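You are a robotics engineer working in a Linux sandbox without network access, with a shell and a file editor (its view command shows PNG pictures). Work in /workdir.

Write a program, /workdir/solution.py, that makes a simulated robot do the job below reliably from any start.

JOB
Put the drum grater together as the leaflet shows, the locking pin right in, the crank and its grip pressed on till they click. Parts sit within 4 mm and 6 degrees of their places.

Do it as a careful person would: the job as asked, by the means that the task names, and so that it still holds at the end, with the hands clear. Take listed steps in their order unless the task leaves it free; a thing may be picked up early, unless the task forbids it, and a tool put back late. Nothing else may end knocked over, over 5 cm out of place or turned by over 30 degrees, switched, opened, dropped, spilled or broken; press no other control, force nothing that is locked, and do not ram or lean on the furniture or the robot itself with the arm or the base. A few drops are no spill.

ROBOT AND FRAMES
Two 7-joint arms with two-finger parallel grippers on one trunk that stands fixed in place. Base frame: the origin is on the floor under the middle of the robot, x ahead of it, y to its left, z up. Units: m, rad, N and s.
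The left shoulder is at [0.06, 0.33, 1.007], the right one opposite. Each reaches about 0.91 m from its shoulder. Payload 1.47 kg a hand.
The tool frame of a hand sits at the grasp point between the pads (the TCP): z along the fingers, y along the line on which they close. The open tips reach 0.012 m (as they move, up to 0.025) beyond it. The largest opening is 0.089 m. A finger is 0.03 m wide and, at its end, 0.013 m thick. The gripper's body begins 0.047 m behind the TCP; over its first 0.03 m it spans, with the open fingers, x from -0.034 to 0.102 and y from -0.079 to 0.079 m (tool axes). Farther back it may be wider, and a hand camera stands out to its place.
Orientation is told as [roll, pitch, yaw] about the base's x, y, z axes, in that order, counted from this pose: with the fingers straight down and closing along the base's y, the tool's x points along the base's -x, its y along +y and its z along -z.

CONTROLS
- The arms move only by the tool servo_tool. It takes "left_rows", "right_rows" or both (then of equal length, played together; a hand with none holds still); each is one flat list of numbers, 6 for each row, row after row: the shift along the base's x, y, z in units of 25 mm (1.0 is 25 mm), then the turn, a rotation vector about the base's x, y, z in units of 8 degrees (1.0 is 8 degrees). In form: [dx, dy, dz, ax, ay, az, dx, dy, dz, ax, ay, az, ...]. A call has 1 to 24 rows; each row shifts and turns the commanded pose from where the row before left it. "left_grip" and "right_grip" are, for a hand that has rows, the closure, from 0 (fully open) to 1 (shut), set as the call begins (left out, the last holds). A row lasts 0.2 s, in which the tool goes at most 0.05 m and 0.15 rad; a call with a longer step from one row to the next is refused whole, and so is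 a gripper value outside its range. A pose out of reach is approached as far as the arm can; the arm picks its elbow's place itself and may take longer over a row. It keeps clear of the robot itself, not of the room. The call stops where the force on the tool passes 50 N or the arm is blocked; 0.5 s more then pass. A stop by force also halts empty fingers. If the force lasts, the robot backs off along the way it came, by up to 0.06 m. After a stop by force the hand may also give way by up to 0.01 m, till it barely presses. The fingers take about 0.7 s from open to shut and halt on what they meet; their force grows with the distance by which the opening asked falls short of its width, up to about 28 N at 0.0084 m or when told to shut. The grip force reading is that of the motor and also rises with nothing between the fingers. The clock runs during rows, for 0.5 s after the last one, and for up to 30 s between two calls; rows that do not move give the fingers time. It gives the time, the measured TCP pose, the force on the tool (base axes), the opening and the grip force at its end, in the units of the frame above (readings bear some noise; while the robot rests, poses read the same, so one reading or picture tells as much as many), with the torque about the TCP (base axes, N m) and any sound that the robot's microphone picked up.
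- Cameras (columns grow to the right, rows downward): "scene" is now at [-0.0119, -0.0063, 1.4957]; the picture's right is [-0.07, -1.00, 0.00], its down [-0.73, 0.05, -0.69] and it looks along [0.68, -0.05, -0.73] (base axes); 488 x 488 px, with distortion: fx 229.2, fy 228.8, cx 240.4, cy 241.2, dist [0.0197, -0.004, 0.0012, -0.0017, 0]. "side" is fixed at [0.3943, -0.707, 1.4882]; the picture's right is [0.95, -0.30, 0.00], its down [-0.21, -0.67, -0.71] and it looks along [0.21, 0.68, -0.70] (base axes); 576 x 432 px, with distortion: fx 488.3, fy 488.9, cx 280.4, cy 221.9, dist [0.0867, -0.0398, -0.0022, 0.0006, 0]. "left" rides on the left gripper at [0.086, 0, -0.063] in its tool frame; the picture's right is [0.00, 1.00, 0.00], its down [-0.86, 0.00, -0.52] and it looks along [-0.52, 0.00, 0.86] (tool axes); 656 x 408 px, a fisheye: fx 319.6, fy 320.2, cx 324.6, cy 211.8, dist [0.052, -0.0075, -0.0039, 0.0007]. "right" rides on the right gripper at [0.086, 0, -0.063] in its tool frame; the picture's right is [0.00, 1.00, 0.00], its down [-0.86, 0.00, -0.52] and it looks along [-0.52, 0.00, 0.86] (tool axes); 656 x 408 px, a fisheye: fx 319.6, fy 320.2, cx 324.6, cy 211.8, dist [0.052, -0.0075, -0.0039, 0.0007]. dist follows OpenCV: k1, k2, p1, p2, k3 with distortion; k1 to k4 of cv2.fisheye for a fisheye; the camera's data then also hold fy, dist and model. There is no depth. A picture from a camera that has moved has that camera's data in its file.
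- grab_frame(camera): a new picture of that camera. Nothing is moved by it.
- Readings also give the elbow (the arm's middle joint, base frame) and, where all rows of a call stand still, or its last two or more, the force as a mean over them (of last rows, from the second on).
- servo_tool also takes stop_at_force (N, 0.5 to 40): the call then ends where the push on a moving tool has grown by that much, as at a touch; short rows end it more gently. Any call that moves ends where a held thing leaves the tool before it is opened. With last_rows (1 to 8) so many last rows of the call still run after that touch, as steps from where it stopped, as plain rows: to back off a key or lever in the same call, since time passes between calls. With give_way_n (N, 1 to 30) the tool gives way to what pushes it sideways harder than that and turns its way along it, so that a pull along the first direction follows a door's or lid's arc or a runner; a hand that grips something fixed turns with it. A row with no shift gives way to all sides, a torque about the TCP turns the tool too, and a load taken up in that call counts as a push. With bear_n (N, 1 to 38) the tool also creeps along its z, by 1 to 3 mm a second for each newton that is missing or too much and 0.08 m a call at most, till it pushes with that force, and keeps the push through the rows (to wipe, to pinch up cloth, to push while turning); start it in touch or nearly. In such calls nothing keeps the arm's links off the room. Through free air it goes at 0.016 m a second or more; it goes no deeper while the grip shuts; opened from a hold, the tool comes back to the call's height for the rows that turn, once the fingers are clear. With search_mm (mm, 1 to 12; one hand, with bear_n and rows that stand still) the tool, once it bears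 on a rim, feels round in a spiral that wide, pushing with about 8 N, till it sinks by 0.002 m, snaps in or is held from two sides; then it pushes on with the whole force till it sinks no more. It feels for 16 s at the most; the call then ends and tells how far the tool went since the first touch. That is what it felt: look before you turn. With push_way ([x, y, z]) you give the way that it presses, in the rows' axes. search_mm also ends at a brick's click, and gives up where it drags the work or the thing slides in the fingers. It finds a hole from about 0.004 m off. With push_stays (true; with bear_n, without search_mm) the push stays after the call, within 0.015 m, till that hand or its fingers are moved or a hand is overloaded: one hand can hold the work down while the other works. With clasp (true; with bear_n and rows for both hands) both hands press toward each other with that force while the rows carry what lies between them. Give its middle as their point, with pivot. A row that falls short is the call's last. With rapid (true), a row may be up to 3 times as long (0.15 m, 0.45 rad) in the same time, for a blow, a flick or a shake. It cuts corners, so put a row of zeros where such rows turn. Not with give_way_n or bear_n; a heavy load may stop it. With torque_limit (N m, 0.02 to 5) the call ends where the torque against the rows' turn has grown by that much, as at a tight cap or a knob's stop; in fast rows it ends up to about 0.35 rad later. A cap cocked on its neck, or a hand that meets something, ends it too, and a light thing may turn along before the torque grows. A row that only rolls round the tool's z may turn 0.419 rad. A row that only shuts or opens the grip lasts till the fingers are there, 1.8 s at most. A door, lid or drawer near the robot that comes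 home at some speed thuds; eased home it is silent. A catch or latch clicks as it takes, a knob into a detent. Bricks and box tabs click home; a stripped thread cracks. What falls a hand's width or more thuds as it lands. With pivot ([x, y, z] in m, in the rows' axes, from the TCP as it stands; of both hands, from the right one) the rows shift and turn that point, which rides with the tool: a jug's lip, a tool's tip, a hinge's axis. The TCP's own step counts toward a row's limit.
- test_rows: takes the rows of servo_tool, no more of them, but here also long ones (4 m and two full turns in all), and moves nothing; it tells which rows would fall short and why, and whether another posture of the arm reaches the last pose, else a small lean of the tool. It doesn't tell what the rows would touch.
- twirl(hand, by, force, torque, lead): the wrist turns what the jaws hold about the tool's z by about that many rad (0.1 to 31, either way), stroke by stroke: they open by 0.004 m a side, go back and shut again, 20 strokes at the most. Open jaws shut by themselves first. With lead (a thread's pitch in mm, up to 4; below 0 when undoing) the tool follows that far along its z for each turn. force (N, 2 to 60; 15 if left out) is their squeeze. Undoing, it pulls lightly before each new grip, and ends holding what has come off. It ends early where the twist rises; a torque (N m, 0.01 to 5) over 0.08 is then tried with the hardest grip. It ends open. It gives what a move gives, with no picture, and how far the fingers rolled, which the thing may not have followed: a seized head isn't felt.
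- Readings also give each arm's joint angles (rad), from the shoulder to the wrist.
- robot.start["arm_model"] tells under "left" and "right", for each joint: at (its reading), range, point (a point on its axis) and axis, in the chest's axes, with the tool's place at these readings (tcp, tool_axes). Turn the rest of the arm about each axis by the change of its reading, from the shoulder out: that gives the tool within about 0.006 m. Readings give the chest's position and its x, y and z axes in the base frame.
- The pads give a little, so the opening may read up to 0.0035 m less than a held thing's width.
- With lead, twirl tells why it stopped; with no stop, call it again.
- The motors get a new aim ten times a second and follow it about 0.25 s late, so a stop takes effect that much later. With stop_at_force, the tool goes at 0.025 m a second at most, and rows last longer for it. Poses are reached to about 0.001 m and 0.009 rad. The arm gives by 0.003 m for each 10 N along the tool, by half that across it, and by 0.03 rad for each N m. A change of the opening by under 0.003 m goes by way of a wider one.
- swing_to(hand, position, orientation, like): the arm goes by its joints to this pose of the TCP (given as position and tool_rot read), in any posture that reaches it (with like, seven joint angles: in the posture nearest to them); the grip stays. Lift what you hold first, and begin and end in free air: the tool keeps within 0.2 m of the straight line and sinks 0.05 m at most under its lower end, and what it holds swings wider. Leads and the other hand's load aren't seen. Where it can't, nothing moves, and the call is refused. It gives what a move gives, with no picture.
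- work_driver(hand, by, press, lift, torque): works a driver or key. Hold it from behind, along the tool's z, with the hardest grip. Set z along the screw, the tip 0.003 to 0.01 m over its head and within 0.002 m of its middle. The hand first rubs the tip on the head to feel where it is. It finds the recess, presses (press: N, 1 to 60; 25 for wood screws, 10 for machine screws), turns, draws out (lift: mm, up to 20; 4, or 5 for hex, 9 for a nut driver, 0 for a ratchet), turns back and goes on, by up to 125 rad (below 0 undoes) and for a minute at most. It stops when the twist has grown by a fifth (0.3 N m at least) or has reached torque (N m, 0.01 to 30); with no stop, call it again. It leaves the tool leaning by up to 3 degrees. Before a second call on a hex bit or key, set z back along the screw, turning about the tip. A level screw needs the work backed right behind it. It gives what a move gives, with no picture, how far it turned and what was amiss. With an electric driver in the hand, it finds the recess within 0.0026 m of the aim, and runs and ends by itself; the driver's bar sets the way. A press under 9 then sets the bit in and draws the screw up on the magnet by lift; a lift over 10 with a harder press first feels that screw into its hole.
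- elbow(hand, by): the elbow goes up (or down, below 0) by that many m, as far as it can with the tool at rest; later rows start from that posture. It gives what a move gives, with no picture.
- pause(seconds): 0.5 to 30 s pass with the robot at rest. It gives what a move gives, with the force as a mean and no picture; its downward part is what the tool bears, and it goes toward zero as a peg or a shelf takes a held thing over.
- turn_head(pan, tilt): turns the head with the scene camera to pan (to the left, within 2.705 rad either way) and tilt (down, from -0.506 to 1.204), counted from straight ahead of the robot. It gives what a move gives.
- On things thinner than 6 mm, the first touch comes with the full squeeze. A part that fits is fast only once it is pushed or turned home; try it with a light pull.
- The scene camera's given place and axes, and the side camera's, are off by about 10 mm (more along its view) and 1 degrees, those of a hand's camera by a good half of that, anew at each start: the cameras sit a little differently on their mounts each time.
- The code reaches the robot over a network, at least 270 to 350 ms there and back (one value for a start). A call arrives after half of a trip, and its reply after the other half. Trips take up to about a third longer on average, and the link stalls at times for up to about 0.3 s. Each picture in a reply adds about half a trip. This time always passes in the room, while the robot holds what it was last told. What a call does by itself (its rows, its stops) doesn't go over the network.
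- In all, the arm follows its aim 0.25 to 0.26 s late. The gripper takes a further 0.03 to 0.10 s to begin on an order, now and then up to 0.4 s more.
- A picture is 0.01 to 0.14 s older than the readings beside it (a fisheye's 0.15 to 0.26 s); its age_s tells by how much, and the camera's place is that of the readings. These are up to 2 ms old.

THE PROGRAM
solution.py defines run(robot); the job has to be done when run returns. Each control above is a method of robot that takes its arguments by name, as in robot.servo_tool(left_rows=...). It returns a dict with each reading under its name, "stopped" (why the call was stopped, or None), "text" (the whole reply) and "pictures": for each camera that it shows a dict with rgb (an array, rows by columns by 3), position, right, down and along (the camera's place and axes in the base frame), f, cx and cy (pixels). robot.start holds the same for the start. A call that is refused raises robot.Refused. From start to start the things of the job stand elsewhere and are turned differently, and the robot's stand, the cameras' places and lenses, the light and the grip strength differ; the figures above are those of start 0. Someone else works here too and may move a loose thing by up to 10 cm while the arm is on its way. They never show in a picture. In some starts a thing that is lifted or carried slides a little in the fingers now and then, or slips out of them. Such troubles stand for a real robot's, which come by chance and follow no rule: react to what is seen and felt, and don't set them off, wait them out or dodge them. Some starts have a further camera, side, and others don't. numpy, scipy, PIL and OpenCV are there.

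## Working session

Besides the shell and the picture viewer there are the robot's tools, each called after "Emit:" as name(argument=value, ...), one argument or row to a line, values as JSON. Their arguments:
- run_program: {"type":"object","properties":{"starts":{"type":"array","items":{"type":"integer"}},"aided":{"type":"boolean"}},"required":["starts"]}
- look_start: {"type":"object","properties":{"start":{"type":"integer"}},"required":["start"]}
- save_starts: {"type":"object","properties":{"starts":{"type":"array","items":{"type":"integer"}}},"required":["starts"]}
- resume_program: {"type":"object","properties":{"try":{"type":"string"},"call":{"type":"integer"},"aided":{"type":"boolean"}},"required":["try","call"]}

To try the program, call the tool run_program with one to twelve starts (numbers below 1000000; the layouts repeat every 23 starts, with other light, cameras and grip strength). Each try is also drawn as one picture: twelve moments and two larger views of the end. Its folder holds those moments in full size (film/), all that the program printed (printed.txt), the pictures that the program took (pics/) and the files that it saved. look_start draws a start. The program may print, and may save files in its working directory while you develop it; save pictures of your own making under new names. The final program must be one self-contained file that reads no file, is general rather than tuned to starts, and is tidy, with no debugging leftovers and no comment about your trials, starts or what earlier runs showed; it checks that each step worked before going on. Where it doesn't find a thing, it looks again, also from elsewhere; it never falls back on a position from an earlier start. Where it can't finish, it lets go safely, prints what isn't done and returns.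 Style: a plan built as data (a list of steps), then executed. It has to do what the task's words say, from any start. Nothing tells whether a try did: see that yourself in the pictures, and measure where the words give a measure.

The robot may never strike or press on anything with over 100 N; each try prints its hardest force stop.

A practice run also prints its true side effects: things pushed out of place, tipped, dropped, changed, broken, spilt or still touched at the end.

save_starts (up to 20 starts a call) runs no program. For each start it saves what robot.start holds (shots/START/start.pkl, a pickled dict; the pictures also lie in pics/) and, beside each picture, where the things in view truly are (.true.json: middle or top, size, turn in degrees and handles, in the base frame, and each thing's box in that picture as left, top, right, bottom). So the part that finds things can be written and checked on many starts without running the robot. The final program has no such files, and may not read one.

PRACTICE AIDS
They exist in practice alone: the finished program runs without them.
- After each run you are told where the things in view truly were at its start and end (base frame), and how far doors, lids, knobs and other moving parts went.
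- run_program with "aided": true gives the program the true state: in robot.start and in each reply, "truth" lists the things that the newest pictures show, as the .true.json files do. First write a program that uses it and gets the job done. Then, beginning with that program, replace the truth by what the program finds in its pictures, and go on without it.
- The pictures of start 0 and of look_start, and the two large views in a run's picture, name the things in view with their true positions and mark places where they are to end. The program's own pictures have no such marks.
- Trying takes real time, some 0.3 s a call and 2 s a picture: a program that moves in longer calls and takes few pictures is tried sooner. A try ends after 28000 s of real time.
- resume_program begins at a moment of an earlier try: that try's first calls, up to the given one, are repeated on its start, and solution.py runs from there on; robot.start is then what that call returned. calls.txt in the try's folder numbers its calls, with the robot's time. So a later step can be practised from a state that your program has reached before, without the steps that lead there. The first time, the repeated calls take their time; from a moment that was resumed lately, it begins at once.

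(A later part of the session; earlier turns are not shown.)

```bash
cd /workdir; ls src dev; wc -l src/*.py; cat src/a_*.py src/b_*.py src/c_*.py
```

```text
dev:
L
S
armblob.py
cal.pkl
cal11.pkl
cam.py
clean.py
dims.py
dims2.py
dims3.py
drops.txt
drp.py
e1.py
e2.py
e3.py
e4.py
e5.py
e6.py
e7.py
e8.py
e9.py
ed.py
endchk.py
falls
geo.py
kin.py
layouts.py
mlib.py
models0.py
mont.py
ortho.py
rect.py
src_1700
src_1845
src_2035
src_2300
st.py
survey0.py
sv.py
t1.py
t10.py
t11.py
t12.py
t13.py
t14.py
t15.py
t16.py
t17.py
t18.py
t19.py
t2.py
t20.py
t21.py
t22.py
t23.py
t24.py
t25.py
t26.py
t27.py
t28.py
t3.py
t30.py
t31.py
t32.py
t33.py
t4.py
t40.py
t41.py
t42.py
t43.py
t44.py
t45.py
t46.py
t47.py
t48.py
t5.py
t50.py
t51.py
t52.py
t53.py
t6.py
t60.py
t61.py
t62.py
t63.py
t63b.py
t64.py
t65.py
t66.py
t67.py
t68.py
t69.py
t7.py
t70.py
t8.py
t9.py
tl.py
vis.py
wrap.py
xlib.py
zoom.py

src:
a_geometry.py
b_shapes.py
c_hand.py
d_vision.py
e_parts.py
f_scene.py
g_rig.py
h_planner.py
i_job.py
   140 src/a_geometry.py
   133 src/b_shapes.py
   113 src/c_hand.py
   272 src/d_vision.py
   193 src/e_parts.py
   349 src/f_scene.py
   121 src/g_rig.py
   320 src/h_planner.py
   587 src/i_job.py
  2228 total
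"""Puts the drum grater together.

The hand cameras find the parts by matching edge models of them, and are
calibrated on the way. The foot is slid to a spot that both arms reach, and the
parts are then fitted in the leaflet's order, as PLAN lists them.
Poses are 4 x 4 matrices in the base frame; part drawings are in millimetres.
"""
import itertools
from collections import Counter
from contextlib import suppress
from copy import copy
from dataclasses import dataclass, field, replace
from functools import cache, cached_property

import cv2
import numpy as np
from scipy.spatial import cKDTree
from scipy.spatial.transform import Rotation

MM = 1e-3
TABLE = 0.74
TRAY_FLOOR = 4 * MM
HANDS = ("left", "right")
SIDE = {"left": 1, "right": -1}
UP = np.array([0.0, 0.0, 1.0])


class Setback(Exception):
    """A step did not work out; it may be tried again."""


FAILURES = (Setback, LookupError, ValueError, cv2.error)


# ---------------------------------------------------------------- geometry

def frame(position=(0, 0, 0), axes=np.eye(3)):
    pose = np.eye(4)
    pose[:3, :3], pose[:3, 3] = axes, position
    return pose


def at(x, y, z):
    """A shift given in millimetres."""
    return frame(np.array([x, y, z]) * MM)


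def turn(vector):
    return frame(axes=cv2.Rodrigues(np.asarray(vector, float))[0])


def rx(degrees):
    return turn([np.radians(degrees), 0, 0])


def ry(degrees):
    return turn([0, np.radians(degrees), 0])


def rz(degrees):
    return turn([0, 0, np.radians(degrees)])


def inv(pose):
    return np.linalg.inv(pose)


def apply(pose, points):
    return points @ pose[:3, :3].T + pose[:3, 3]


def shifted(pose, by):
    return frame(by) @ pose


def about(point, motion):
    """The motion, done about a point instead of the origin."""
    return frame(point) @ motion @ frame(-np.asarray(point))


def rotvec(pose):
    return Rotation.from_matrix(pose[..., :3, :3]).as_rotvec()


def unit(vectors):
    return vectors / (np.linalg.norm(vectors, axis=-1, keepdims=True) + 1e-12)


def dot(a, b):
    return np.sum(a * b, -1)


def length(vector):
    return float(np.linalg.norm(vector))


def wrap(degrees):
    return (degrees + 180) % 360 - 180


def heading(pose):
    return np.degrees(np.arctan2(pose[1, 0], pose[0, 0]))


def angle(a, b):
    """Degrees between two unit vectors."""
    return np.degrees(np.arccos(np.clip(a @ b, -1, 1)))


def apart(a, b):
    """How far two poses differ: metres, degrees."""
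    return length((a - b)[:3, 3]), np.degrees(length(rotvec(inv(a) @ b)))


def swing(a, b):
    """The shortest rotation vector that takes unit vector a to b."""
    axis = np.cross(a, b)
    if length(axis) < 1e-9:
        axis = np.cross(a, [0.6, 0.8, 0] if abs(a[2]) > 0.9 else UP)
    return unit(axis) * np.radians(angle(a, b))


def tool(position, azimuth, tilt=0):
    """A hand with its camera towards the azimuth, fingers tilted that way."""
    return frame(position) @ rz(azimuth) @ ry(-tilt) @ rx(180)


def line(start, end, step=0.04, spin=0.14, long_way=False):
    """Poses from start to end; the twist may go the long way round."""
    lean = swing(start[:3, 2], end[:3, 2])
    rest = (turn(lean) @ start)[:3, :3].T @ end[:3, :3]
    twist = np.arctan2(rest[1, 0], rest[0, 0])
    if long_way:
        twist -= np.copysign(2 * np.pi, twist)
    way = end[:3, 3] - start[:3, 3]
    count = max(1, int(np.ceil(max(length(way) / step, np.hypot(length(lean), twist) / spin))))
    return [frame(start[:3, 3] + way * s, (turn(lean * s) @ start @ turn(UP * twist * s))[:3, :3])
            for s in np.arange(1, count + 1) / count]


# ------------------------------------------------------------------ shapes

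def loft(rings, place=np.eye(4), arc=5):
    """Rings stacked along z: (z, radius) or (z, half x, half y, corner radius)."""
    stack = []
    for z, *size in rings:
        a, b, r = size * 3 if len(size) == 1 else size
        steps = np.arange(8) / 8 if len(size) == 1 else np.linspace(0, 1, arc + 1)
        ring = []
        for quarter, (sx, sy) in enumerate(((1, 1), (-1, 1), (-1, -1), (1, -1))):
            t = (quarter + steps) * np.pi / 2
            ring.append(np.c_[sx * (a - r) + r * np.cos(t), sy * (b - r) + r * np.sin(t), z + 0 * t])
        stack.append(np.vstack(ring))
    return apply(place, np.array(stack) * MM)


def square(rings, place=np.eye(4)):
    return loft([(z, half, half, 0) for z, half in rings], place, arc=0)


def lathe(rings, z=0):
    """A round body along x."""
    return loft(rings, at(0, 0, z) @ ry(90))


def hidden(eye, points, triangles):
    """Which points lie behind one of the triangles, seen from the eye."""
    corners, rays = (triangles - eye).astype(np.float32), (points - eye).astype(np.float32)
    normals = np.cross(corners[:, 1] - corners[:, 0], corners[:, 2] - corners[:, 0])
    depth = np.sum(normals * corners[:, 0], 1)
    corners, normals, depth = corners[depth < 0], normals[depth < 0], depth[depth < 0]
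    behind = (rays - MM * unit(rays)).astype(np.float32) @ normals.T < depth
    for a, b in ((0, 1), (1, 2), (2, 0)):
        behind &= rays @ np.cross(corners[:, a], corners[:, b]).T <= 0
    return behind.any(1)


class Shape:
    """A part's surface: edge samples for the cameras, a cloud for clearance. It may be clear, or bear a pattern."""

    def __init__(self, *lofts, step=2.5 * MM, clear=False, patterned=False):
        edges, triangles = [], []
        for here in lofts:
            beside = np.roll(here, -1, 1)
            normal = unit(np.cross(beside[1:] - here[:-1], here[1:] - beside[:-1]))
            edges.append(np.stack([here[1:-1], beside[1:-1], normal[:-1], normal[1:]], 2))
            edges.append(np.stack([here[:-1], here[1:], np.roll(normal, 1, 1), normal], 2))
            triangles.append(np.stack([here[:-1], beside[:-1], beside[1:]], 2))
            triangles.append(np.stack([here[:-1], beside[1:], here[1:]], 2))
        edges = np.vstack([e.reshape(-1, 4, 3) for e in edges])
        size = np.linalg.norm(edges[:, 1] - edges[:, 0], axis=1)
        count = np.where(size > 0.2 * MM, np.ceil(size / step), 0).astype(int)
        i = np.repeat(np.arange(len(edges)), count)
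        along = (np.arange(len(i)) - (np.cumsum(count) - count)[i] + 0.5) / count[i]
        self.points = edges[i, 0] + (edges[i, 1] - edges[i, 0]) * along[:, None]
        self.tangents = unit(edges[i, 1] - edges[i, 0])
        self.faces = edges[i, 2:]
        self.weights = size[i] / count[i] / step
        self.sharp = np.sum(self.faces[:, 0] * self.faces[:, 1], 1) < 0.87
        self.lofts, self.step, self.clear, self.patterned = lofts, step, clear, patterned

        triangles = np.vstack([t.reshape(-1, 3, 3) for t in triangles])
        area = np.linalg.norm(np.cross(*(triangles[:, 1:] - triangles[:, :1]).swapaxes(0, 1)), axis=1)
        self.triangles = triangles[area > 0.3 * MM ** 2]
        dice = np.random.default_rng(0)
        spots = np.einsum("nk,nkd->nd", dice.dirichlet([1, 1, 1], 6000),
                          triangles[dice.choice(len(area), 6000, p=area / area.sum())])
        spots = np.vstack([self.points[self.sharp], spots])
        self.cloud = spots[np.unique(np.round(spots / (2 * step)), axis=0, return_index=True)[1]]
        self.box = np.array([self.points.min(0), self.points.max(0)])
        self.middle = self.box.mean(0)
        self.radius = np.linalg.norm(self.points - self.middle, axis=1).max()

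    def outline(self, eye):
        """Indices of the edge samples that show from the eye (in the part's frame)."""
        facing = np.einsum("nkd,nd->nk", self.faces, eye - self.points) > 0
        i = np.flatnonzero((facing[:, 0] != facing[:, 1]) | (self.sharp & (facing[:, 0] | self.clear)))
        if self.clear:
            return i
        return i[~hidden(eye, self.points[i] + 0.3 * MM * unit(self.faces[i].sum(1)), self.triangles)]


def cross_holes(half, z, radius):
    return [loft([(half + 0.05, radius + 0.1), (half + 0.05, radius), (half - 3, radius)],
                 at(0, 0, z) @ rx(side)) for side in (-90, 90)]


SHAPES = {
    "tray": Shape(
        loft([(0, 128.5, 168.5, 17.5), (12, 130, 170, 19), (12, 126.7, 166.7, 15.7), (4, 125.5, 165.5, 14.5),
              (4, 0, 0, 0)]),
        step=5 * MM),
    "leaflet": Shape(
        loft([(0, 0, 0, 0), (0, 1, 210, 0), (325, 1, 210, 0), (325, 0, 0, 0)], ry(35), arc=0),
        step=7 * MM, patterned=True),
    "foot": Shape(
        loft([(0, 100, 65.5, 24), (12, 100, 65.5, 24), (16, 97, 62.5, 21), (16, 0, 0, 0)]),
        square([(16.1, 26.4), (16.1, 26.3), (44, 23), (44, 18), (40.6, 15.6), (16, 15.6)], at(24, 0, 0)),
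        loft([(16, 31, 57, 17.5), (22, 31, 57, 17.5), (22, 27.6, 53.5, 14), (16, 27.6, 53.5, 14)], at(-58, 0, 0)),
        step=3.5 * MM),
    "tub": Shape(
        loft([(0, 0, 0, 0), (0, 26.4, 52.6, 13), (50, 28.3, 54.5, 14), (50, 26.2, 52.4, 12), (2, 24.4, 50.6, 11)]),
        clear=True),
    "column": Shape(
        loft([(0, 0, 0, 0), (0, 15, 15, 1.3), (94, 15, 15, 1.3), (96, 13.3, 13.3, 1), (96, 0, 0, 0)], arc=3),
        *cross_holes(15, 79.5, 4.6)),
    "housing": Shape(
        square([(0, 0), (0, 20.5), (46, 20.5)]),
        lathe([(38, 24.4), (-41, 24.4), (-44, 26.9), (-44, 29.7), (41.2, 29.7), (44, 26.9), (44, 6.7), (38, 6.7)],
              66.5),
        square([(82, 21.8), (120, 21.8), (120, 19.1), (82, 19.1)]),
        *cross_holes(20.5, 15.7, 4.2)),
    "pin": Shape(
        lathe([(-41, 0), (-41, 6.7), (-39.8, 7.8), (-5.5, 7.8), (-5.5, 4), (36.5, 4), (41, 1), (41, 0)])),
    "drum": Shape(
        lathe([(34, 22), (-67.5, 22), (-67.5, 23.4), (34.5, 23.4), (37.7, 21.5), (37.7, 5.5), (65, 5.5),
               (67.5, 3.2), (67.5, 0)]),
        patterned=True),
    "crank": Shape(
        lathe([(-18, 6), (-22.8, 7.5), (-22.8, 11.7), (1, 11.7), (1, 0)], 31),
        lathe([(-10.5, 0), (-10.5, 11.7), (1, 11.7), (1, 3.7), (22, 3.7), (23, 2.7), (23, 0)], -31),
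        loft([(-31, 5.4, 7, 0), (31, 5.4, 7, 0)], at(-4.8, 0, 0), arc=0)),
    "grip": Shape(
        lathe([(-15, 4.2), (-19, 5.7), (-19, 11.7), (16.5, 11.7), (19, 9.5), (19, 0)])),
    "hopper": Shape(
        loft([(0, 23, 23, 1), (0, 26.7, 26.5, 2), (14, 26.7, 26.5, 2), (34, 46.2, 29.2, 3), (34, 43, 26, 2),
              (14.3, 18.7, 18.7, 2), (12, 18.7, 18.7, 2)], arc=2)),
    "pusher": Shape(
        loft([(0, 0, 0, 0), (0, 17.2, 17.2, 3.5), (56, 17.2, 17.2, 3.5), (56, 0, 0, 0)], arc=2),
        loft([(56, 11.5), (77.5, 11.5), (82, 9), (82, 0)])),
}


# ------------------------------------------------------------ hand and arm

OPEN = 0.089
GIVE = 3.5 * MM
CAMERA = at(86, 0, -63)
SHOULDER = {hand: np.array([0.06, 0.33 * SIDE[hand], 1.007]) for hand in HANDS}
ARM_SPAN = 0.641
FINGER = ((0, 14, 15, 13), (14, 22, 15, 17), (22, 32, 15, 22), (32, 44, 17, 28), (44, 75, 17, 35))
PALM = np.array([[(-34, -79, -80), (34, 79, -47)], [(34, -35, -95), (102, 35, -47)],
                 [(-45, -62, -290), (45, 62, -80)]]) * MM
FOREARM = np.array([[(-55, -55, -55), (250, 55, 55)]]) * MM


def tip_depth(opening):
    """How far the fingertips reach beyond the grasp point."""
    return np.sqrt(0.055 ** 2 - (opening / 2 - 0.009) ** 2) - 0.0314


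def finger_boxes(opening):
    """Both fingers as (low corner, high corner) boxes in the tool frame."""
    tip, pad = tip_depth(opening) / MM, opening / 2 / MM
    boxes = np.array([[(-half_width, pad, tip - end), (half_width, pad + thickness, tip - start)]
                      for start, end, half_width, thickness in FINGER]) * MM
    return np.concatenate([boxes, np.sort(boxes * [1, -1, 1], axis=1)])


def corners(box):
    return np.array(list(itertools.product(*box.T)))


def wrist(hand, poses):
    """Where the wrist joint lies, and about how the last joint stands (degrees)."""
    camera, fingers = poses[..., :3, 0], poses[..., :3, 2]
    flange = poses[..., :3, 3] - 0.247 * fingers
    outward = flange - SHOULDER[hand]
    outward = unit(outward - dot(outward, fingers)[..., None] * fingers)
    twist = np.degrees(np.arctan2(dot(np.cross(camera, outward), fingers), dot(camera, outward)))
    return flange - 0.076 * outward, twist * SIDE[hand]


def tilt_cost(rise):
    """How awkward it is to tilt a hand, given how much its fingers point up."""
    tilt = np.degrees(np.arccos(np.clip(-rise, -1, 1)))
    return np.where(tilt < 62, (tilt / 35) ** 2, np.inf)


def strain(hand, poses):
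    """How awkward tool poses are for an arm; infinite where it can't take them."""
    joint, twist = wrist(hand, poses)
    span = np.linalg.norm(joint - SHOULDER[hand], axis=-1)
    across = np.maximum(-SIDE[hand] * poses[..., 1, 3], -SIDE[hand] * joint[..., 1])
    cost = ((np.maximum(span - 0.58, 0) / 0.05) ** 2 + (np.maximum(np.abs(twist) - 150, 0) / 25) ** 2
            + tilt_cost(poses[..., 2, 2]) + (np.maximum(across - 0.08, 0) / 0.1) ** 2 + span)
    possible = ((span < ARM_SPAN) & (span > 0.25) & (joint[..., 0] > 0.22) & (across < 0.2)
                & ((np.abs(twist) < 168) | (span < 0.6)))
    return np.where(possible, cost, np.inf)


def pulled_in(hand, poses):
    """The poses, drawn towards the shoulder where they are out of reach."""
    poses = np.array(poses)
    for _ in range(4):
        arm = wrist(hand, poses)[0] - SHOULDER[hand]
        excess = np.maximum(np.linalg.norm(arm, axis=-1, keepdims=True) - ARM_SPAN, 0)
        poses[..., :2, 3] -= unit(arm[..., :2]) * excess * 1.1
    return poses


def arm_sweep(hand, poses, opening):
    """The room that hand and forearm take at these poses, as (frames, boxes) pairs."""
    poses = np.array(poses)
    joint = wrist(hand, poses)[0]
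    back = unit(SHOULDER[hand] - joint)
    side = unit(np.cross(UP, back))
    forearm = poses.copy()
    forearm[:, :3] = np.stack([back, side, np.cross(back, side), joint], 2)
    return [(poses, np.concatenate([finger_boxes(opening), PALM])), (forearm, FOREARM)]


def part_sweep(shape, poses):
    return [(np.array(poses), shape.box[None])]


def gap(sweep, cloud, most=0.03):
    """The least distance between a sweep and a cloud, up to most; below 0 if they overlap."""
    for frames, boxes in sweep:
        local = (cloud - frames[:, None, :3, 3]) @ frames[:, :3, :3]
        local = local[np.all((local > boxes[:, 0].min(0) - most) & (local < boxes[:, 1].max(0) + most), 2)]
        for low, high in boxes if len(local) else ():
            outside = np.maximum(low - local, local - high)
            distance = np.linalg.norm(np.maximum(outside, 0), axis=1) + np.minimum(outside.max(1), 0)
            most = min(most, distance.min())
    return most


def lowest(sweep):
    """The height of a sweep's lowest corner at each of its poses."""
    return np.min([(frames[:, None, 2, 3] + (frames[:, None, None, 2, :3] * boxes).min(2).sum(2)).min(1)
                   for frames, boxes in sweep], 0)


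def rise(sweep, cloud, margin):
    """How far each of a sweep's poses has to go up to pass over a cloud and the table by a margin."""
    needed = np.maximum(TABLE + margin - lowest(sweep), 0)
    for frames, boxes in sweep:
        padded = (boxes + [[-margin], [margin]])[..., None]
        for i, pose in enumerate(frames):
            slabs = (apply(inv(pose), cloud).T.copy() - padded) / (pose[2, :3, None] + 1e-9)
            enters, leaves = slabs.min(1).max(1), slabs.max(1).min(1)
            needed[i] = leaves[enters < leaves].max(initial=needed[i])
    return needed
```

```bash
cd /workdir; cat src/d_*.py src/e_*.py
```

```text
# ------------------------------------------------------------------ vision

COLOURS = {"grey": (0.04, -0.08), "wood": (0.28, -0.42), "red": (1.0, -0.12), "teal": (-0.67, -0.09),
           "orange": (0.65, -0.83), "yellow": (0.24, -1.25)}

FAINT = 2.5


class View:
    """One picture of a hand camera. mounts holds each camera's correction."""

    def __init__(self, picture, hand, tool_pose, opening, mounts):
        self.hand, self.mounts, self.tool = hand, mounts, tool_pose
        self.focal = np.array([picture["f"], picture["fy"]])
        self.centre = np.array([picture["cx"], picture["cy"]])
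        self.dist = np.array(picture["dist"][:4])
        axes = np.array([picture["right"], picture["down"], picture["along"]]).T
        self.told = frame(picture["position"], Rotation.from_matrix(axes).as_matrix())
        self.opening = opening
        rgb = np.asarray(picture["rgb"], np.float32)
        self.tone = cv2.GaussianBlur(np.sqrt(rgb + 20) * 22, (0, 0), 0.7)
        rgb = cv2.GaussianBlur(rgb, (0, 0), 0.7)
        chroma = np.log(rgb[..., ::2] + 8) - np.log(rgb[..., 1:2] + 8)
        self.colours = np.argmin([np.sum((chroma - c) ** 2, 2) for c in COLOURS.values()], 0).astype(np.uint8)
        self.light = rgb.sum(2).astype(np.uint16)
        self.novel = np.ones_like(self.colours)
        self.remask()

    @property
    def camera(self):
        return self.told @ self.mounts[self.hand]

    @property
    def eye(self):
        return self.camera[:3, 3]

    def pixel(self, points):
        ray = apply(inv(self.camera), points)
        off = np.hypot(ray[..., 0], ray[..., 1]) + 1e-12
        theta = np.minimum(np.arctan2(off, ray[..., 2]), 1.5)
        bent = theta * np.polyval(np.r_[self.dist[::-1], 1], theta ** 2)
        return ray[..., :2] * (bent / off)[..., None] * self.focal + self.centre

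    def remask(self):
        """Marks the pixels that show the room, not the fingers or the lens's rim."""
        rows, columns = np.indices(self.light.shape)
        free = np.hypot(columns - self.centre[0], rows - self.centre[1]) < 350
        free[:3] = free[-3:] = free[:, :3] = free[:, -3:] = False
        self.free = free.astype(np.uint8)
        for box in finger_boxes(self.opening):
            hull = cv2.convexHull(self.pixel(apply(self.tool, corners(box))).astype(np.int32))
            cv2.fillConvexPoly(self.free, hull, 0)
            cv2.polylines(self.free, [hull], True, 0, 9)

    def blind_to(self, things):
        """A copy of the view in which these (shape, pose) pairs' edges, and what they hide, count for nothing."""
        view = copy(self)
        view.novel, view.free = np.ones_like(self.novel), self.free.copy()
        for shape, pose in things:
            i = shape.outline(apply(inv(pose), self.eye))
            dashes = shape.points[i, None] + shape.tangents[i, None] * [[-shape.step / 2], [shape.step / 2]]
            dashes = self.pixel(apply(pose, dashes)).round().astype(np.int32, order="C")
            cv2.polylines(view.novel, dashes, False, 0, 4)
            if shape.patterned and len(i):
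                cv2.fillConvexPoly(view.novel, cv2.convexHull(dashes.reshape(-1, 2)), 0)
            for points in (apply(pose, rings.reshape(-1, 3)) for rings in shape.lofts):
                if points[:, 2].min() > TABLE + 0.075:
                    cv2.fillConvexPoly(view.free, cv2.convexHull(self.pixel(points).astype(np.int32)), 0)
        return view

    def shows(self, pixels):
        return sample(self.free, pixels, cv2.INTER_NEAREST) > 0

    def painted(self, colour, pixels):
        return self.shows(pixels) & (sample(self.colours, pixels, cv2.INTER_NEAREST) == list(COLOURS).index(colour))

    def steps(self, pixels, normals, reach):
        """Offsets and heights of the strongest steps in tone along each normal."""
        offsets = np.arange(-reach - 1, reach + 1.01, 0.5)
        scan = pixels[:, None] + offsets[:, None] * normals[:, None]
        beside = normals[:, None, ::-1] * [1.5, -1.5]
        tone = sum(sample(self.tone, scan + side * beside, cv2.INTER_CUBIC) for side in (-1, 0, 1)) / 3
        slope = tone[:, 2:] - tone[:, :-2]
        grey = slope.mean(2)
        slope = np.sqrt(grey ** 2 + 2 * np.sum((slope - grey[..., None]) ** 2, 2))
        before, here, after = slope[:, :-2], slope[:, 1:-1], slope[:, 2:]
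        height = here * (here > before) * (here >= after) * sample(self.novel, scan[:, 2:-2], cv2.INTER_NEAREST)
        place = offsets[2:-2] + 0.25 * (before - after) / np.minimum(before - 2 * here + after, -1e-6)
        best = np.argsort(-height, 1)[:, :6]
        height = np.take_along_axis(height, best, 1)
        return np.where(height > 0, np.take_along_axis(place, best, 1), 0), height


def sample(image, pixels, how=cv2.INTER_LINEAR):
    grid = pixels.astype(np.float32)
    if grid.ndim == 2:
        return cv2.remap(image, grid[None], None, how)[0] if len(grid) else np.zeros((0,) + image.shape[2:])
    return cv2.remap(image, grid, None, how)


class Atlas:
    """What several views show of level edges, by place, height and direction."""
    WAYS = 8
    LAYER = TRAY_FLOOR

    def __init__(self, views, low, high, cell):
        self.low, self.cell = np.array(low), cell
        self.size = np.ceil((np.array(high) - low) / cell).astype(int)
        self.views, self.layers, self.sheets = views, {}, []
        for view in views:
            grain = (view.eye[2] - TABLE) / 330
            across = np.arange(-480, 480) * grain
            ground = np.stack(np.broadcast_arrays(view.eye[0] + across[:, None], view.eye[1] + across, TABLE), 2)
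            pixels = view.pixel(ground)
            tone = sample(view.tone, pixels)
            dx, dy = cv2.Sobel(tone, -1, 0, 1) / 8, cv2.Sobel(tone, -1, 1, 0) / 8
            xx, yy, xy = (dx * dx).mean(2), (dy * dy).mean(2), (dx * dy).mean(2)
            power = np.hypot(xx - yy, 2 * xy)
            edge = power / (power + FAINT ** 2) * sample(view.novel, pixels)
            way = np.arctan2(2 * xy, xx - yy)
            slant = np.hypot(across[:, None], across) / (330 * grain)
            trust = (cv2.erode(sample(view.free, pixels), np.ones((5, 5))) / (1 + slant ** 4)).astype(np.float32)
            spread = np.ones((int(2.2 * cell / grain) | 1,) * 2, np.uint8)
            maps = [cv2.dilate(edge * np.maximum(np.cos(way - 2 * np.pi * k / self.WAYS), 0).astype(np.float32) ** 2,
                               spread) for k in range(self.WAYS)]
            clutter = cv2.blur(sum(maps) / self.WAYS, (15, 15))
            maps = [np.maximum(m - clutter, 0) * trust for m in maps] + [trust]
            self.sheets.append((view, grain, [(m * 255).astype(np.uint8) for m in maps]))

    def flatten(self, view, grain, image, z):
        """A view's top-down image, resampled on the atlas's grid at height z."""
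        scale = (view.eye[2] - TABLE) / max(view.eye[2] - z, 0.01) / grain
        start = (self.low - view.eye[:2]) * scale + 480
        warp = np.array([[scale * self.cell, 0, start[1]], [0, scale * self.cell, start[0]]])
        return cv2.warpAffine(image, warp, tuple(self.size[::-1]), flags=cv2.INTER_LINEAR | cv2.WARP_INVERSE_MAP)

    def layer(self, level):
        if level not in self.layers:
            total = np.zeros((self.WAYS + 1, *self.size), np.float32)
            for view, grain, maps in self.sheets:
                for k, image in enumerate(maps):
                    total[k] += self.flatten(view, grain, image, TABLE + level * self.LAYER)
            self.layers[level] = (total[:-1] * 255 / (total[-1] + 100)).astype(np.uint8)
        return self.layers[level]

    def painted(self, colour, z):
        """The share of the views that show this colour, by place at height z."""
        votes = seen = 0
        for view in self.views:
            pixels = view.pixel(np.dstack([self.places(), np.full(self.size, z)]))
            votes, seen = votes + view.painted(colour, pixels), seen + view.shows(pixels)
        return votes / np.maximum(seen, 1)

    def places(self):
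        return self.low + np.stack(np.indices(self.size), 2) * self.cell

    def match(self, shape, rest, span, floors, allowed, count):
        """The best (score, pose) pairs for a shape that rests as given, turned by up to span; floors: in layers."""
        i = shape.outline(apply(inv(rest), UP * 3))
        tangents = shape.tangents[i] @ rest[:3, :3].T
        weights = shape.weights[i] * (np.abs(tangents[:, 2]) < 0.5)
        points = apply(rest, shape.points[i])
        if shape.clear:
            weights *= np.where(points[:, 2] > points[:, 2].max() / 2, 1, 0.2)
        chosen = np.searchsorted(np.cumsum(weights), (np.arange(71) + 0.5) / 71 * weights.sum())
        points, tangents = points[chosen], tangents[chosen]
        levels = np.round(points[:, 2] / self.LAYER).astype(int)
        pad = int(np.hypot(points[:, 0], points[:, 1]).max() / self.cell) + 2
        stack = {level: np.pad(sum(self.layer(level + floor) * (floors == floor) for floor in np.unique(floors)),
                               ((0, 0), (pad, pad), (pad, pad))) for level in set(levels)}
        best, best_yaw = np.zeros(self.size, np.uint16), np.zeros(self.size)
        for yaw in np.linspace(0, span, int(np.radians(span) * max(pad, 14) / 1.6) + 1, endpoint=False):
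            cells = np.round(apply(rz(yaw), points)[:, :2] / self.cell).astype(int) + pad
            ways = np.degrees(np.arctan2(tangents[:, 1], tangents[:, 0])) + yaw + 90
            ways = np.round(ways / 180 * self.WAYS).astype(int) % self.WAYS
            total = np.zeros(self.size, np.uint16)
            for level, way, (x, y) in zip(levels, ways, cells):
                total += stack[level][way, x:x + self.size[0], y:y + self.size[1]]
            best_yaw[total > best] = yaw
            np.maximum(best, total, out=best)
        score, found = best / (255 * len(points)) * allowed, []
        for _ in range(count):
            x, y = np.unravel_index(score.argmax(), score.shape)
            place = np.r_[self.low + np.array([x, y]) * self.cell, TABLE + self.LAYER * floors[x, y]]
            found.append((score[x, y], frame(place) @ rz(best_yaw[x, y]) @ rest))
            near = max(5, pad // 2)
            score[max(x - near, 0):x + near, max(y - near, 0):y + near] = 0
        return found


@dataclass
class Guess:
    """A shape's pose being fitted. slack: its freedom (mm, degrees) along axes."""
    shape: Shape
    pose: np.ndarray
    views: list
    slack: tuple = (20, 20, 0.01, 0.01, 0.01, 20)
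    axes: np.ndarray = field(default_factory=lambda: np.eye(3))
    covers: np.ndarray = field(default_factory=lambda: np.zeros((0, 3, 3)))
    pivot: np.ndarray = None
    score: float = 0
    seen: float = 0

    @property
    def evidence(self):
        return (self.score - 0.3) * self.seen

    @property
    def centre(self):
        return apply(self.pose, self.shape.middle if self.pivot is None else self.pivot)

    def visible(self, view):
        i = self.shape.outline(apply(inv(self.pose), view.eye))
        i = i[view.shows(view.pixel(apply(self.pose, self.shape.points[i])))]
        return i[~hidden(view.eye, apply(self.pose, self.shape.points[i]), self.covers)]


def fit(guesses, blurs=(3, 2, 1.3, 0.9), mounts=None):
    """Pulls the shapes' edges onto the pictures' edges, and with mounts the cameras too."""
    units = np.r_[[MM] * 3, [np.radians(1)] * 3]
    count = 6 * len(guesses)
    slack = np.r_[np.ravel([g.slack for g in guesses]), [6, 6, 8, 0.7, 0.7, 0.7] * 2 if mounts else []]
    moved = np.zeros(len(slack))
    if mounts:
        moved[count:] = np.ravel([np.r_[mounts[h][:3, 3], rotvec(mounts[h])] / units for h in HANDS])
    shown = {}
    for turn_number, blur in enumerate(blurs):
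        rows = []
        for n, guess in enumerate(guesses):
            for view in guess.views:
                if turn_number % 3 == 0:
                    shown[n, view] = guess.visible(view)
                i = shown[n, view]
                if len(i) < 5:
                    continue
                points = apply(guess.pose, guess.shape.points[i])
                pixels = view.pixel(points)
                flow = (view.pixel(points + 1e-5 * np.eye(3)[:, None]) - pixels) / 1e-5
                along = np.einsum("dnk,nd->nk", flow, guess.shape.tangents[i] @ guess.pose[:3, :3].T)
                normals = unit(along)[:, ::-1] * [1, -1]
                pull = np.einsum("dnk,nk->nd", flow, normals)
                slopes = np.zeros((len(i), len(slack)))
                slopes[:, 6 * n:6 * n + 6] = np.c_[pull @ guess.axes,
                                                   np.cross(points - guess.centre, pull) @ guess.axes] * units
                if mounts:
                    k, axes = count + 6 * HANDS.index(view.hand), view.camera[:3, :3]
                    slopes[:, k:k + 6] = -np.c_[pull @ axes, np.cross(points - view.eye, pull) @ axes] * units
                weights = (guess.shape.weights[i] * np.minimum(np.linalg.norm(along, axis=1) / 1200, 1)
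                           * (0.3 + 0.7 * sample(view.novel, pixels, cv2.INTER_NEAREST)))
                rows.append((slopes, *view.steps(pixels, normals, np.ceil(2.5 * blur) + 1), weights,
                             np.full(len(i), n)))
        if not rows:
            return
        slopes, offsets, heights, weights, owner = (np.concatenate(column) for column in zip(*rows))
        clearness = heights ** 2 / (heights ** 2 + FAINT ** 2)
        change = np.zeros(len(slack))
        for _ in range(8):
            belief = clearness * np.exp(-0.5 * ((offsets - (slopes @ change)[:, None]) / blur) ** 2)
            share = belief / (belief.sum(1, keepdims=True) + 0.15) * weights[:, None] / 10
            change = np.linalg.solve(slopes.T @ (slopes * share.sum(1)[:, None]) + np.diag(slack ** -2.0),
                                     slopes.T @ (share * offsets).sum(1) - moved / slack ** 2)
        moved += change
        for n, guess in enumerate(guesses):
            step = change[6 * n:6 * n + 6] * units
            guess.pose = shifted(about(guess.centre, turn(guess.axes @ step[3:])) @ guess.pose, guess.axes @ step[:3])
            guess.seen = weights[owner == n].sum()
            guess.score = (weights * belief.max(1))[owner == n].sum() / (guess.seen + 5)
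        for k, hand in enumerate(HANDS if mounts else ()):
            step = change[count + 6 * k:count + 6 * k + 6] * units
            mounts[hand] = mounts[hand] @ frame(step[:3]) @ turn(step[3:])


# ------------------------------------------------------------------- parts

@dataclass
class Grasp:
    """The tool's pose in the part's frame. A rough grasp will do to shift the part, not to fit it."""
    pose: np.ndarray
    width: float
    opening: float
    cost: float = 0
    rough: bool = False

    def fits(self, opening):
        """Whether fingers that shut to this opening have the part between them."""
        return -GIVE < opening - self.width < (11 if self.rough else 1.2) * MM


def pinches(spots, azimuths, width, bites, tilts=range(-180, 180, 15), rolls=(0, -12, 12, -24, 24),
            place=np.eye(4), cost=0, rough=False):
    """Grasps with the pads on a spot and the tips a bite beyond it; first listed is best."""
    found = []
    for spot, azimuth, bite, tilt, roll in itertools.product(spots, azimuths, bites, tilts, rolls):
        pads = place @ tool(np.array(spot) * MM, azimuth, tilt) @ rx(roll)
        price = (cost + 0.03 * length(np.subtract(spot, spots[0])) + 0.12 * (bites[0] - bite)
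                 + (3 + abs(roll) / 6 if roll else 0))
        found.append(Grasp(pads @ at(0, 0, bite - tip_depth(width * MM) / MM), width * MM,
                           min(OPEN, (width + 14 + 0.3 * abs(roll)) * MM), price, rough or roll != 0))
    return found


def rough_pinches(axis, width, bites, *spots):
    """Grasps from all round that close along one of the part's axes, to take it up after a fall."""
    across = {"x": rz(90), "y": np.eye(4), "z": rx(90)}[axis]
    return [grasp for spot in spots for grasp in pinches(
        [(0, 0, 0)], (0, 180), width, bites, rolls=(0,), place=at(*spot) @ across, cost=2, rough=True)]


def crank_pinches(side):
    """Grasps on the crank's arm as it lies on one side; to fit it, the hand keeps away from the hub."""
    spot, place, found = [(-4.8, 8.5 * side, 0)], rx(-90 * side), []
    for way in (1, -1):
        azimuth, cost = [-90 * side * way], 1 - way
        found += pinches(spot, azimuth, 12, (6,), (0,), place=place, cost=cost)
        found += pinches(spot, azimuth, 12, (5,), (15 * way,), place=place, cost=cost)
        found += pinches(spot, azimuth, 12, (4, 0), (-30, -15, 15, 30), place=place, cost=2, rough=True)
    return found


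@dataclass
class Part:
    """How a part can lie, look and be held.

    rests, falls: (turn, yaw span) of the ways it lies as laid out, and may lie after a fall;
    stages: turns in which to let go of a fallen part that one move can't stand up;
    twins: turns that leave it the same; doubles: turns that leave it nearly so;
    cores: inner points that show its colour; holes: (frame, radius) of its dark spots;
    hinge: the point that it swings about once it is fitted.
    """
    name: str
    rests: list
    grasps: list
    twins: list = field(default_factory=lambda: [np.eye(4)])
    doubles: list = ()
    falls: list = ()
    stages: list = ()
    colour: str = None
    cores: tuple = ()
    holes: tuple = ()
    hinge: np.ndarray = None

    def __post_init__(self):
        self.shape = SHAPES[self.name]
        self.rests, self.falls = ([(self.resting(turned), span) for turned, span in ways]
                                  for ways in (self.rests, self.falls))

    def bottom(self, pose):
        return apply(pose, self.shape.points)[:, 2].min()

    def resting(self, turned):
        """The part turned so, with its middle over the origin and its lowest point at height 0."""
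        turned = frame(axes=turned[:3, :3])
        x, y, _ = apply(turned, self.shape.middle)
        return shifted(turned, [-x, -y, -self.bottom(turned)])

    def twin_nearest(self, pose, other):
        """The twin that brings a pose nearest to another."""
        return min(self.twins, key=lambda twin: apart(pose @ twin, other)[1])

    def levelled(self, pose):
        """The same pose; a round part is spun to have its z axis upwards."""
        return pose @ rx(np.degrees(np.arctan2(-pose[2, 1], pose[2, 2]))) if self.twins is SPINS else pose

    @cached_property
    def tools(self):
        return np.array([grasp.pose for grasp in self.grasps])

    @cached_property
    def rough(self):
        return np.array([grasp.rough for grasp in self.grasps])

    @cached_property
    def costs(self):
        return np.array([grasp.cost for grasp in self.grasps])


UPRIGHT = np.eye(4)
HALF_TURNS = [rz(0), rz(180)]
SQUARE = (0, 90, 180, 270)
SPINS = [rx(degrees) for degrees in range(0, 360, 10)]
HUB = np.array([0, 0, 31]) * MM
KEYS = [Grasp(tool(np.array([24, 0, 45.6]) * MM, way), 0, 0) for way in SQUARE]

PARTS = {part.name: part for part in [
    Part("foot", [(UPRIGHT, 360)],
         pinches([(24, 0, 33)], SQUARE, 48, (10, 4), range(-45, 46, 15), (0,), rough=True)),
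    Part("tub", [(UPRIGHT, 180)],
         pinches([(0, 0, 42), (0, 20, 42), (0, -20, 42)], (90, 270), 56, (12, 6))
         + rough_pinches("y", 2, (7, 2), (0, 53, 42), (0, -53, 42))
         + rough_pinches("x", 55, (8,), *itertools.product([0], (38, -38), (38, 12)))
         + rough_pinches("z", 50, (8,), *itertools.product((16, -16), (40, -40), [25])),
         HALF_TURNS, falls=[(ry(92), 360), (rx(180), 180), (rx(92), 360)], stages=[ry(30), ry(-30), rx(92), rx(-92)]),
    Part("column", [(UPRIGHT, 90)],
         pinches([(0, 0, 81)], SQUARE, 30, (13, 4, 0))
         + [grasp for axis in "xy" for grasp in rough_pinches(axis, 30, (8, 2), (0, 0, 48), (0, 0, 15))],
         HALF_TURNS, [rz(90), at(0, 0, 96) @ rx(180), at(0, 0, 96) @ rx(180) @ rz(90)], [(ry(90), 180)],
         holes=[(rz(way) @ at(0, -15, 79.5) @ rx(90), 4.5) for way in (0, 180)]),
    Part("housing", [(UPRIGHT, 360)],
         pinches([(0, 0, 111), (0, 0, 115)], SQUARE, 43.6, (10, 5))
         + rough_pinches("x", 41, (8,), (0, 0, 16))
         + rough_pinches("y", 59.4, (10,), (26, 0, 66.5), (-26, 0, 66.5)),
         doubles=[rz(180), at(0, 0, 133) @ rx(180), at(0, 0, 133) @ ry(180)],
         falls=[(rx(84), 360), (rx(96), 360), (ry(90), 360)],
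         colour="teal", cores=[(30, 0, 66), (-25, 0, 80), (0, 0, 100), (0, 0, 25)]),
    Part("pin", [(UPRIGHT, 360)],
         pinches([(-26, 0, 0)], (180,), 15.6, (1.5,), (-18,), (0,))
         + pinches([(-23, 0, 0)], (0, 180), 15.6, (1.5,), (0, 18), (0,), cost=1)
         + rough_pinches("y", 15.6, (1.5,), (-23, 0, 0), (-35, 0, 0), (-12, 0, 0), (-45, 0, 0))
         + rough_pinches("y", 8, (1.5,), (16, 0, 0), (28, 0, 0), (40, 0, 0)),
         SPINS, [at(-46, 0, 0) @ rz(180)], colour="red", cores=[(-35, 0, 0), (-23, 0, 0), (-11, 0, 0)]),
    Part("drum", [(UPRIGHT, 360)],
         pinches([(-63, 0, 0)], (180,), 46.6, (13.5,), (0, -15), (0,))
         + pinches([(-15, 0, 0)], (0, 180), 46.6, (10,), range(-45, 46, 15), cost=1)
         + rough_pinches("y", 46.6, (8,), (15, 0, 0)),
         SPINS, [at(-30, 0, 0) @ rz(180)], [(ry(-90), 0)]),
    Part("crank", [(rx(90), 360), (rx(-90), 360)],
         crank_pinches(1) + crank_pinches(-1)
         + rough_pinches("z", 23.4, (0, -3), (-20, 0, 31)) + rough_pinches("z", 7.4, (0, -2), (17, 0, -31))
         + rough_pinches("y", 14, (4, 0), (-4.8, 0, 0)),
         [about(HUB, spin) for spin in SPINS], falls=[(ry(-79), 360), (ry(107), 360)], hinge=HUB,
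         colour="grey", cores=[(-5, 0, 0), (-8, 0, 31), (-5, 0, -31)]),
    Part("grip", [(UPRIGHT, 180)],
         pinches([(5.2, 0, 0)], (0,), 23.2, (2.3,), (-15,), (0,))
         + pinches([(0, 0, 0)], (0, 180), 23.2, (2,), (0, 15), (0,), cost=1)
         + rough_pinches("y", 23.2, (0, -2), (10, 0, 0), (-10, 0, 0)) + rough_pinches("x", 38, (0, -2), (0, 0, 0)),
         SPINS, [rz(180)], [(ry(-90), 0)],
         colour="yellow", cores=[(0, 0, 0), (10, 0, 0), (-8, 0, 3)], holes=[(at(-19, 0, 0) @ ry(-90), 4.7)]),
    Part("hopper", [(UPRIGHT, 180)],
         pinches([(0, 0, 28), (15, 0, 28), (-15, 0, 28)], (0, 180), 58, (10, 5))
         + rough_pinches("y", 53.5, (6,), (12, 0, 6), (-12, 0, 6))
         + rough_pinches("x", 53.4, (8,), *itertools.product([0], (15, -15), (0, -5))),
         HALF_TURNS, falls=[(rx(180), 180), (rx(94.6), 360)], stages=[ry(75), ry(-75), rx(30), rx(-30)]),
    Part("pusher", [(UPRIGHT, 90)],
         pinches([(0, 0, 71)], range(0, 360, 30), 23, (10, 5))
         + [grasp for axis in "xy" for grasp in rough_pinches(axis, 34.4, (8, 2), (0, 0, 30), (0, 0, 46))],
         [rz(way) for way in SQUARE], falls=[(ry(90), 360)],
         colour="orange", cores=[(0, 0, 15), (0, 0, 40), (0, 0, 68)]),
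]}


def tinted(part, pose, views):
    """The share of the part's core points that show its colour."""
    votes = []
    for view in views if part.colour else ():
        pixels = view.pixel(apply(pose, np.array(part.cores) * MM))
        votes.extend(view.painted(part.colour, pixels)[view.shows(pixels)])
    return np.mean(votes) if votes else 1


def hollowness(part, pose, views):
    """The evidence that dark spots lie where the part's holes should."""
    ring = np.array([rz(way)[:3, 0] for way in range(0, 360, 45)])
    total = 0
    for (place, radius), view in itertools.product(part.holes, views):
        hole = pose @ place
        sight = view.eye - hole[:3, 3]
        facing = unit(sight) @ hole[:3, 2]
        pixels = view.pixel(apply(hole, np.vstack([0.3 * ring, 1.9 * ring]) * radius * MM))
        if facing > 0.25 and view.shows(pixels).all():
            light = sample(view.light, pixels) + 1.0
            contrast = 1 - np.sort(light[:8])[:3].mean() / np.sort(light[8:])[2]
            total += (np.clip(contrast / 0.25, 0, 1) - 0.5) * facing * 12 / length(sight)
    return total
```

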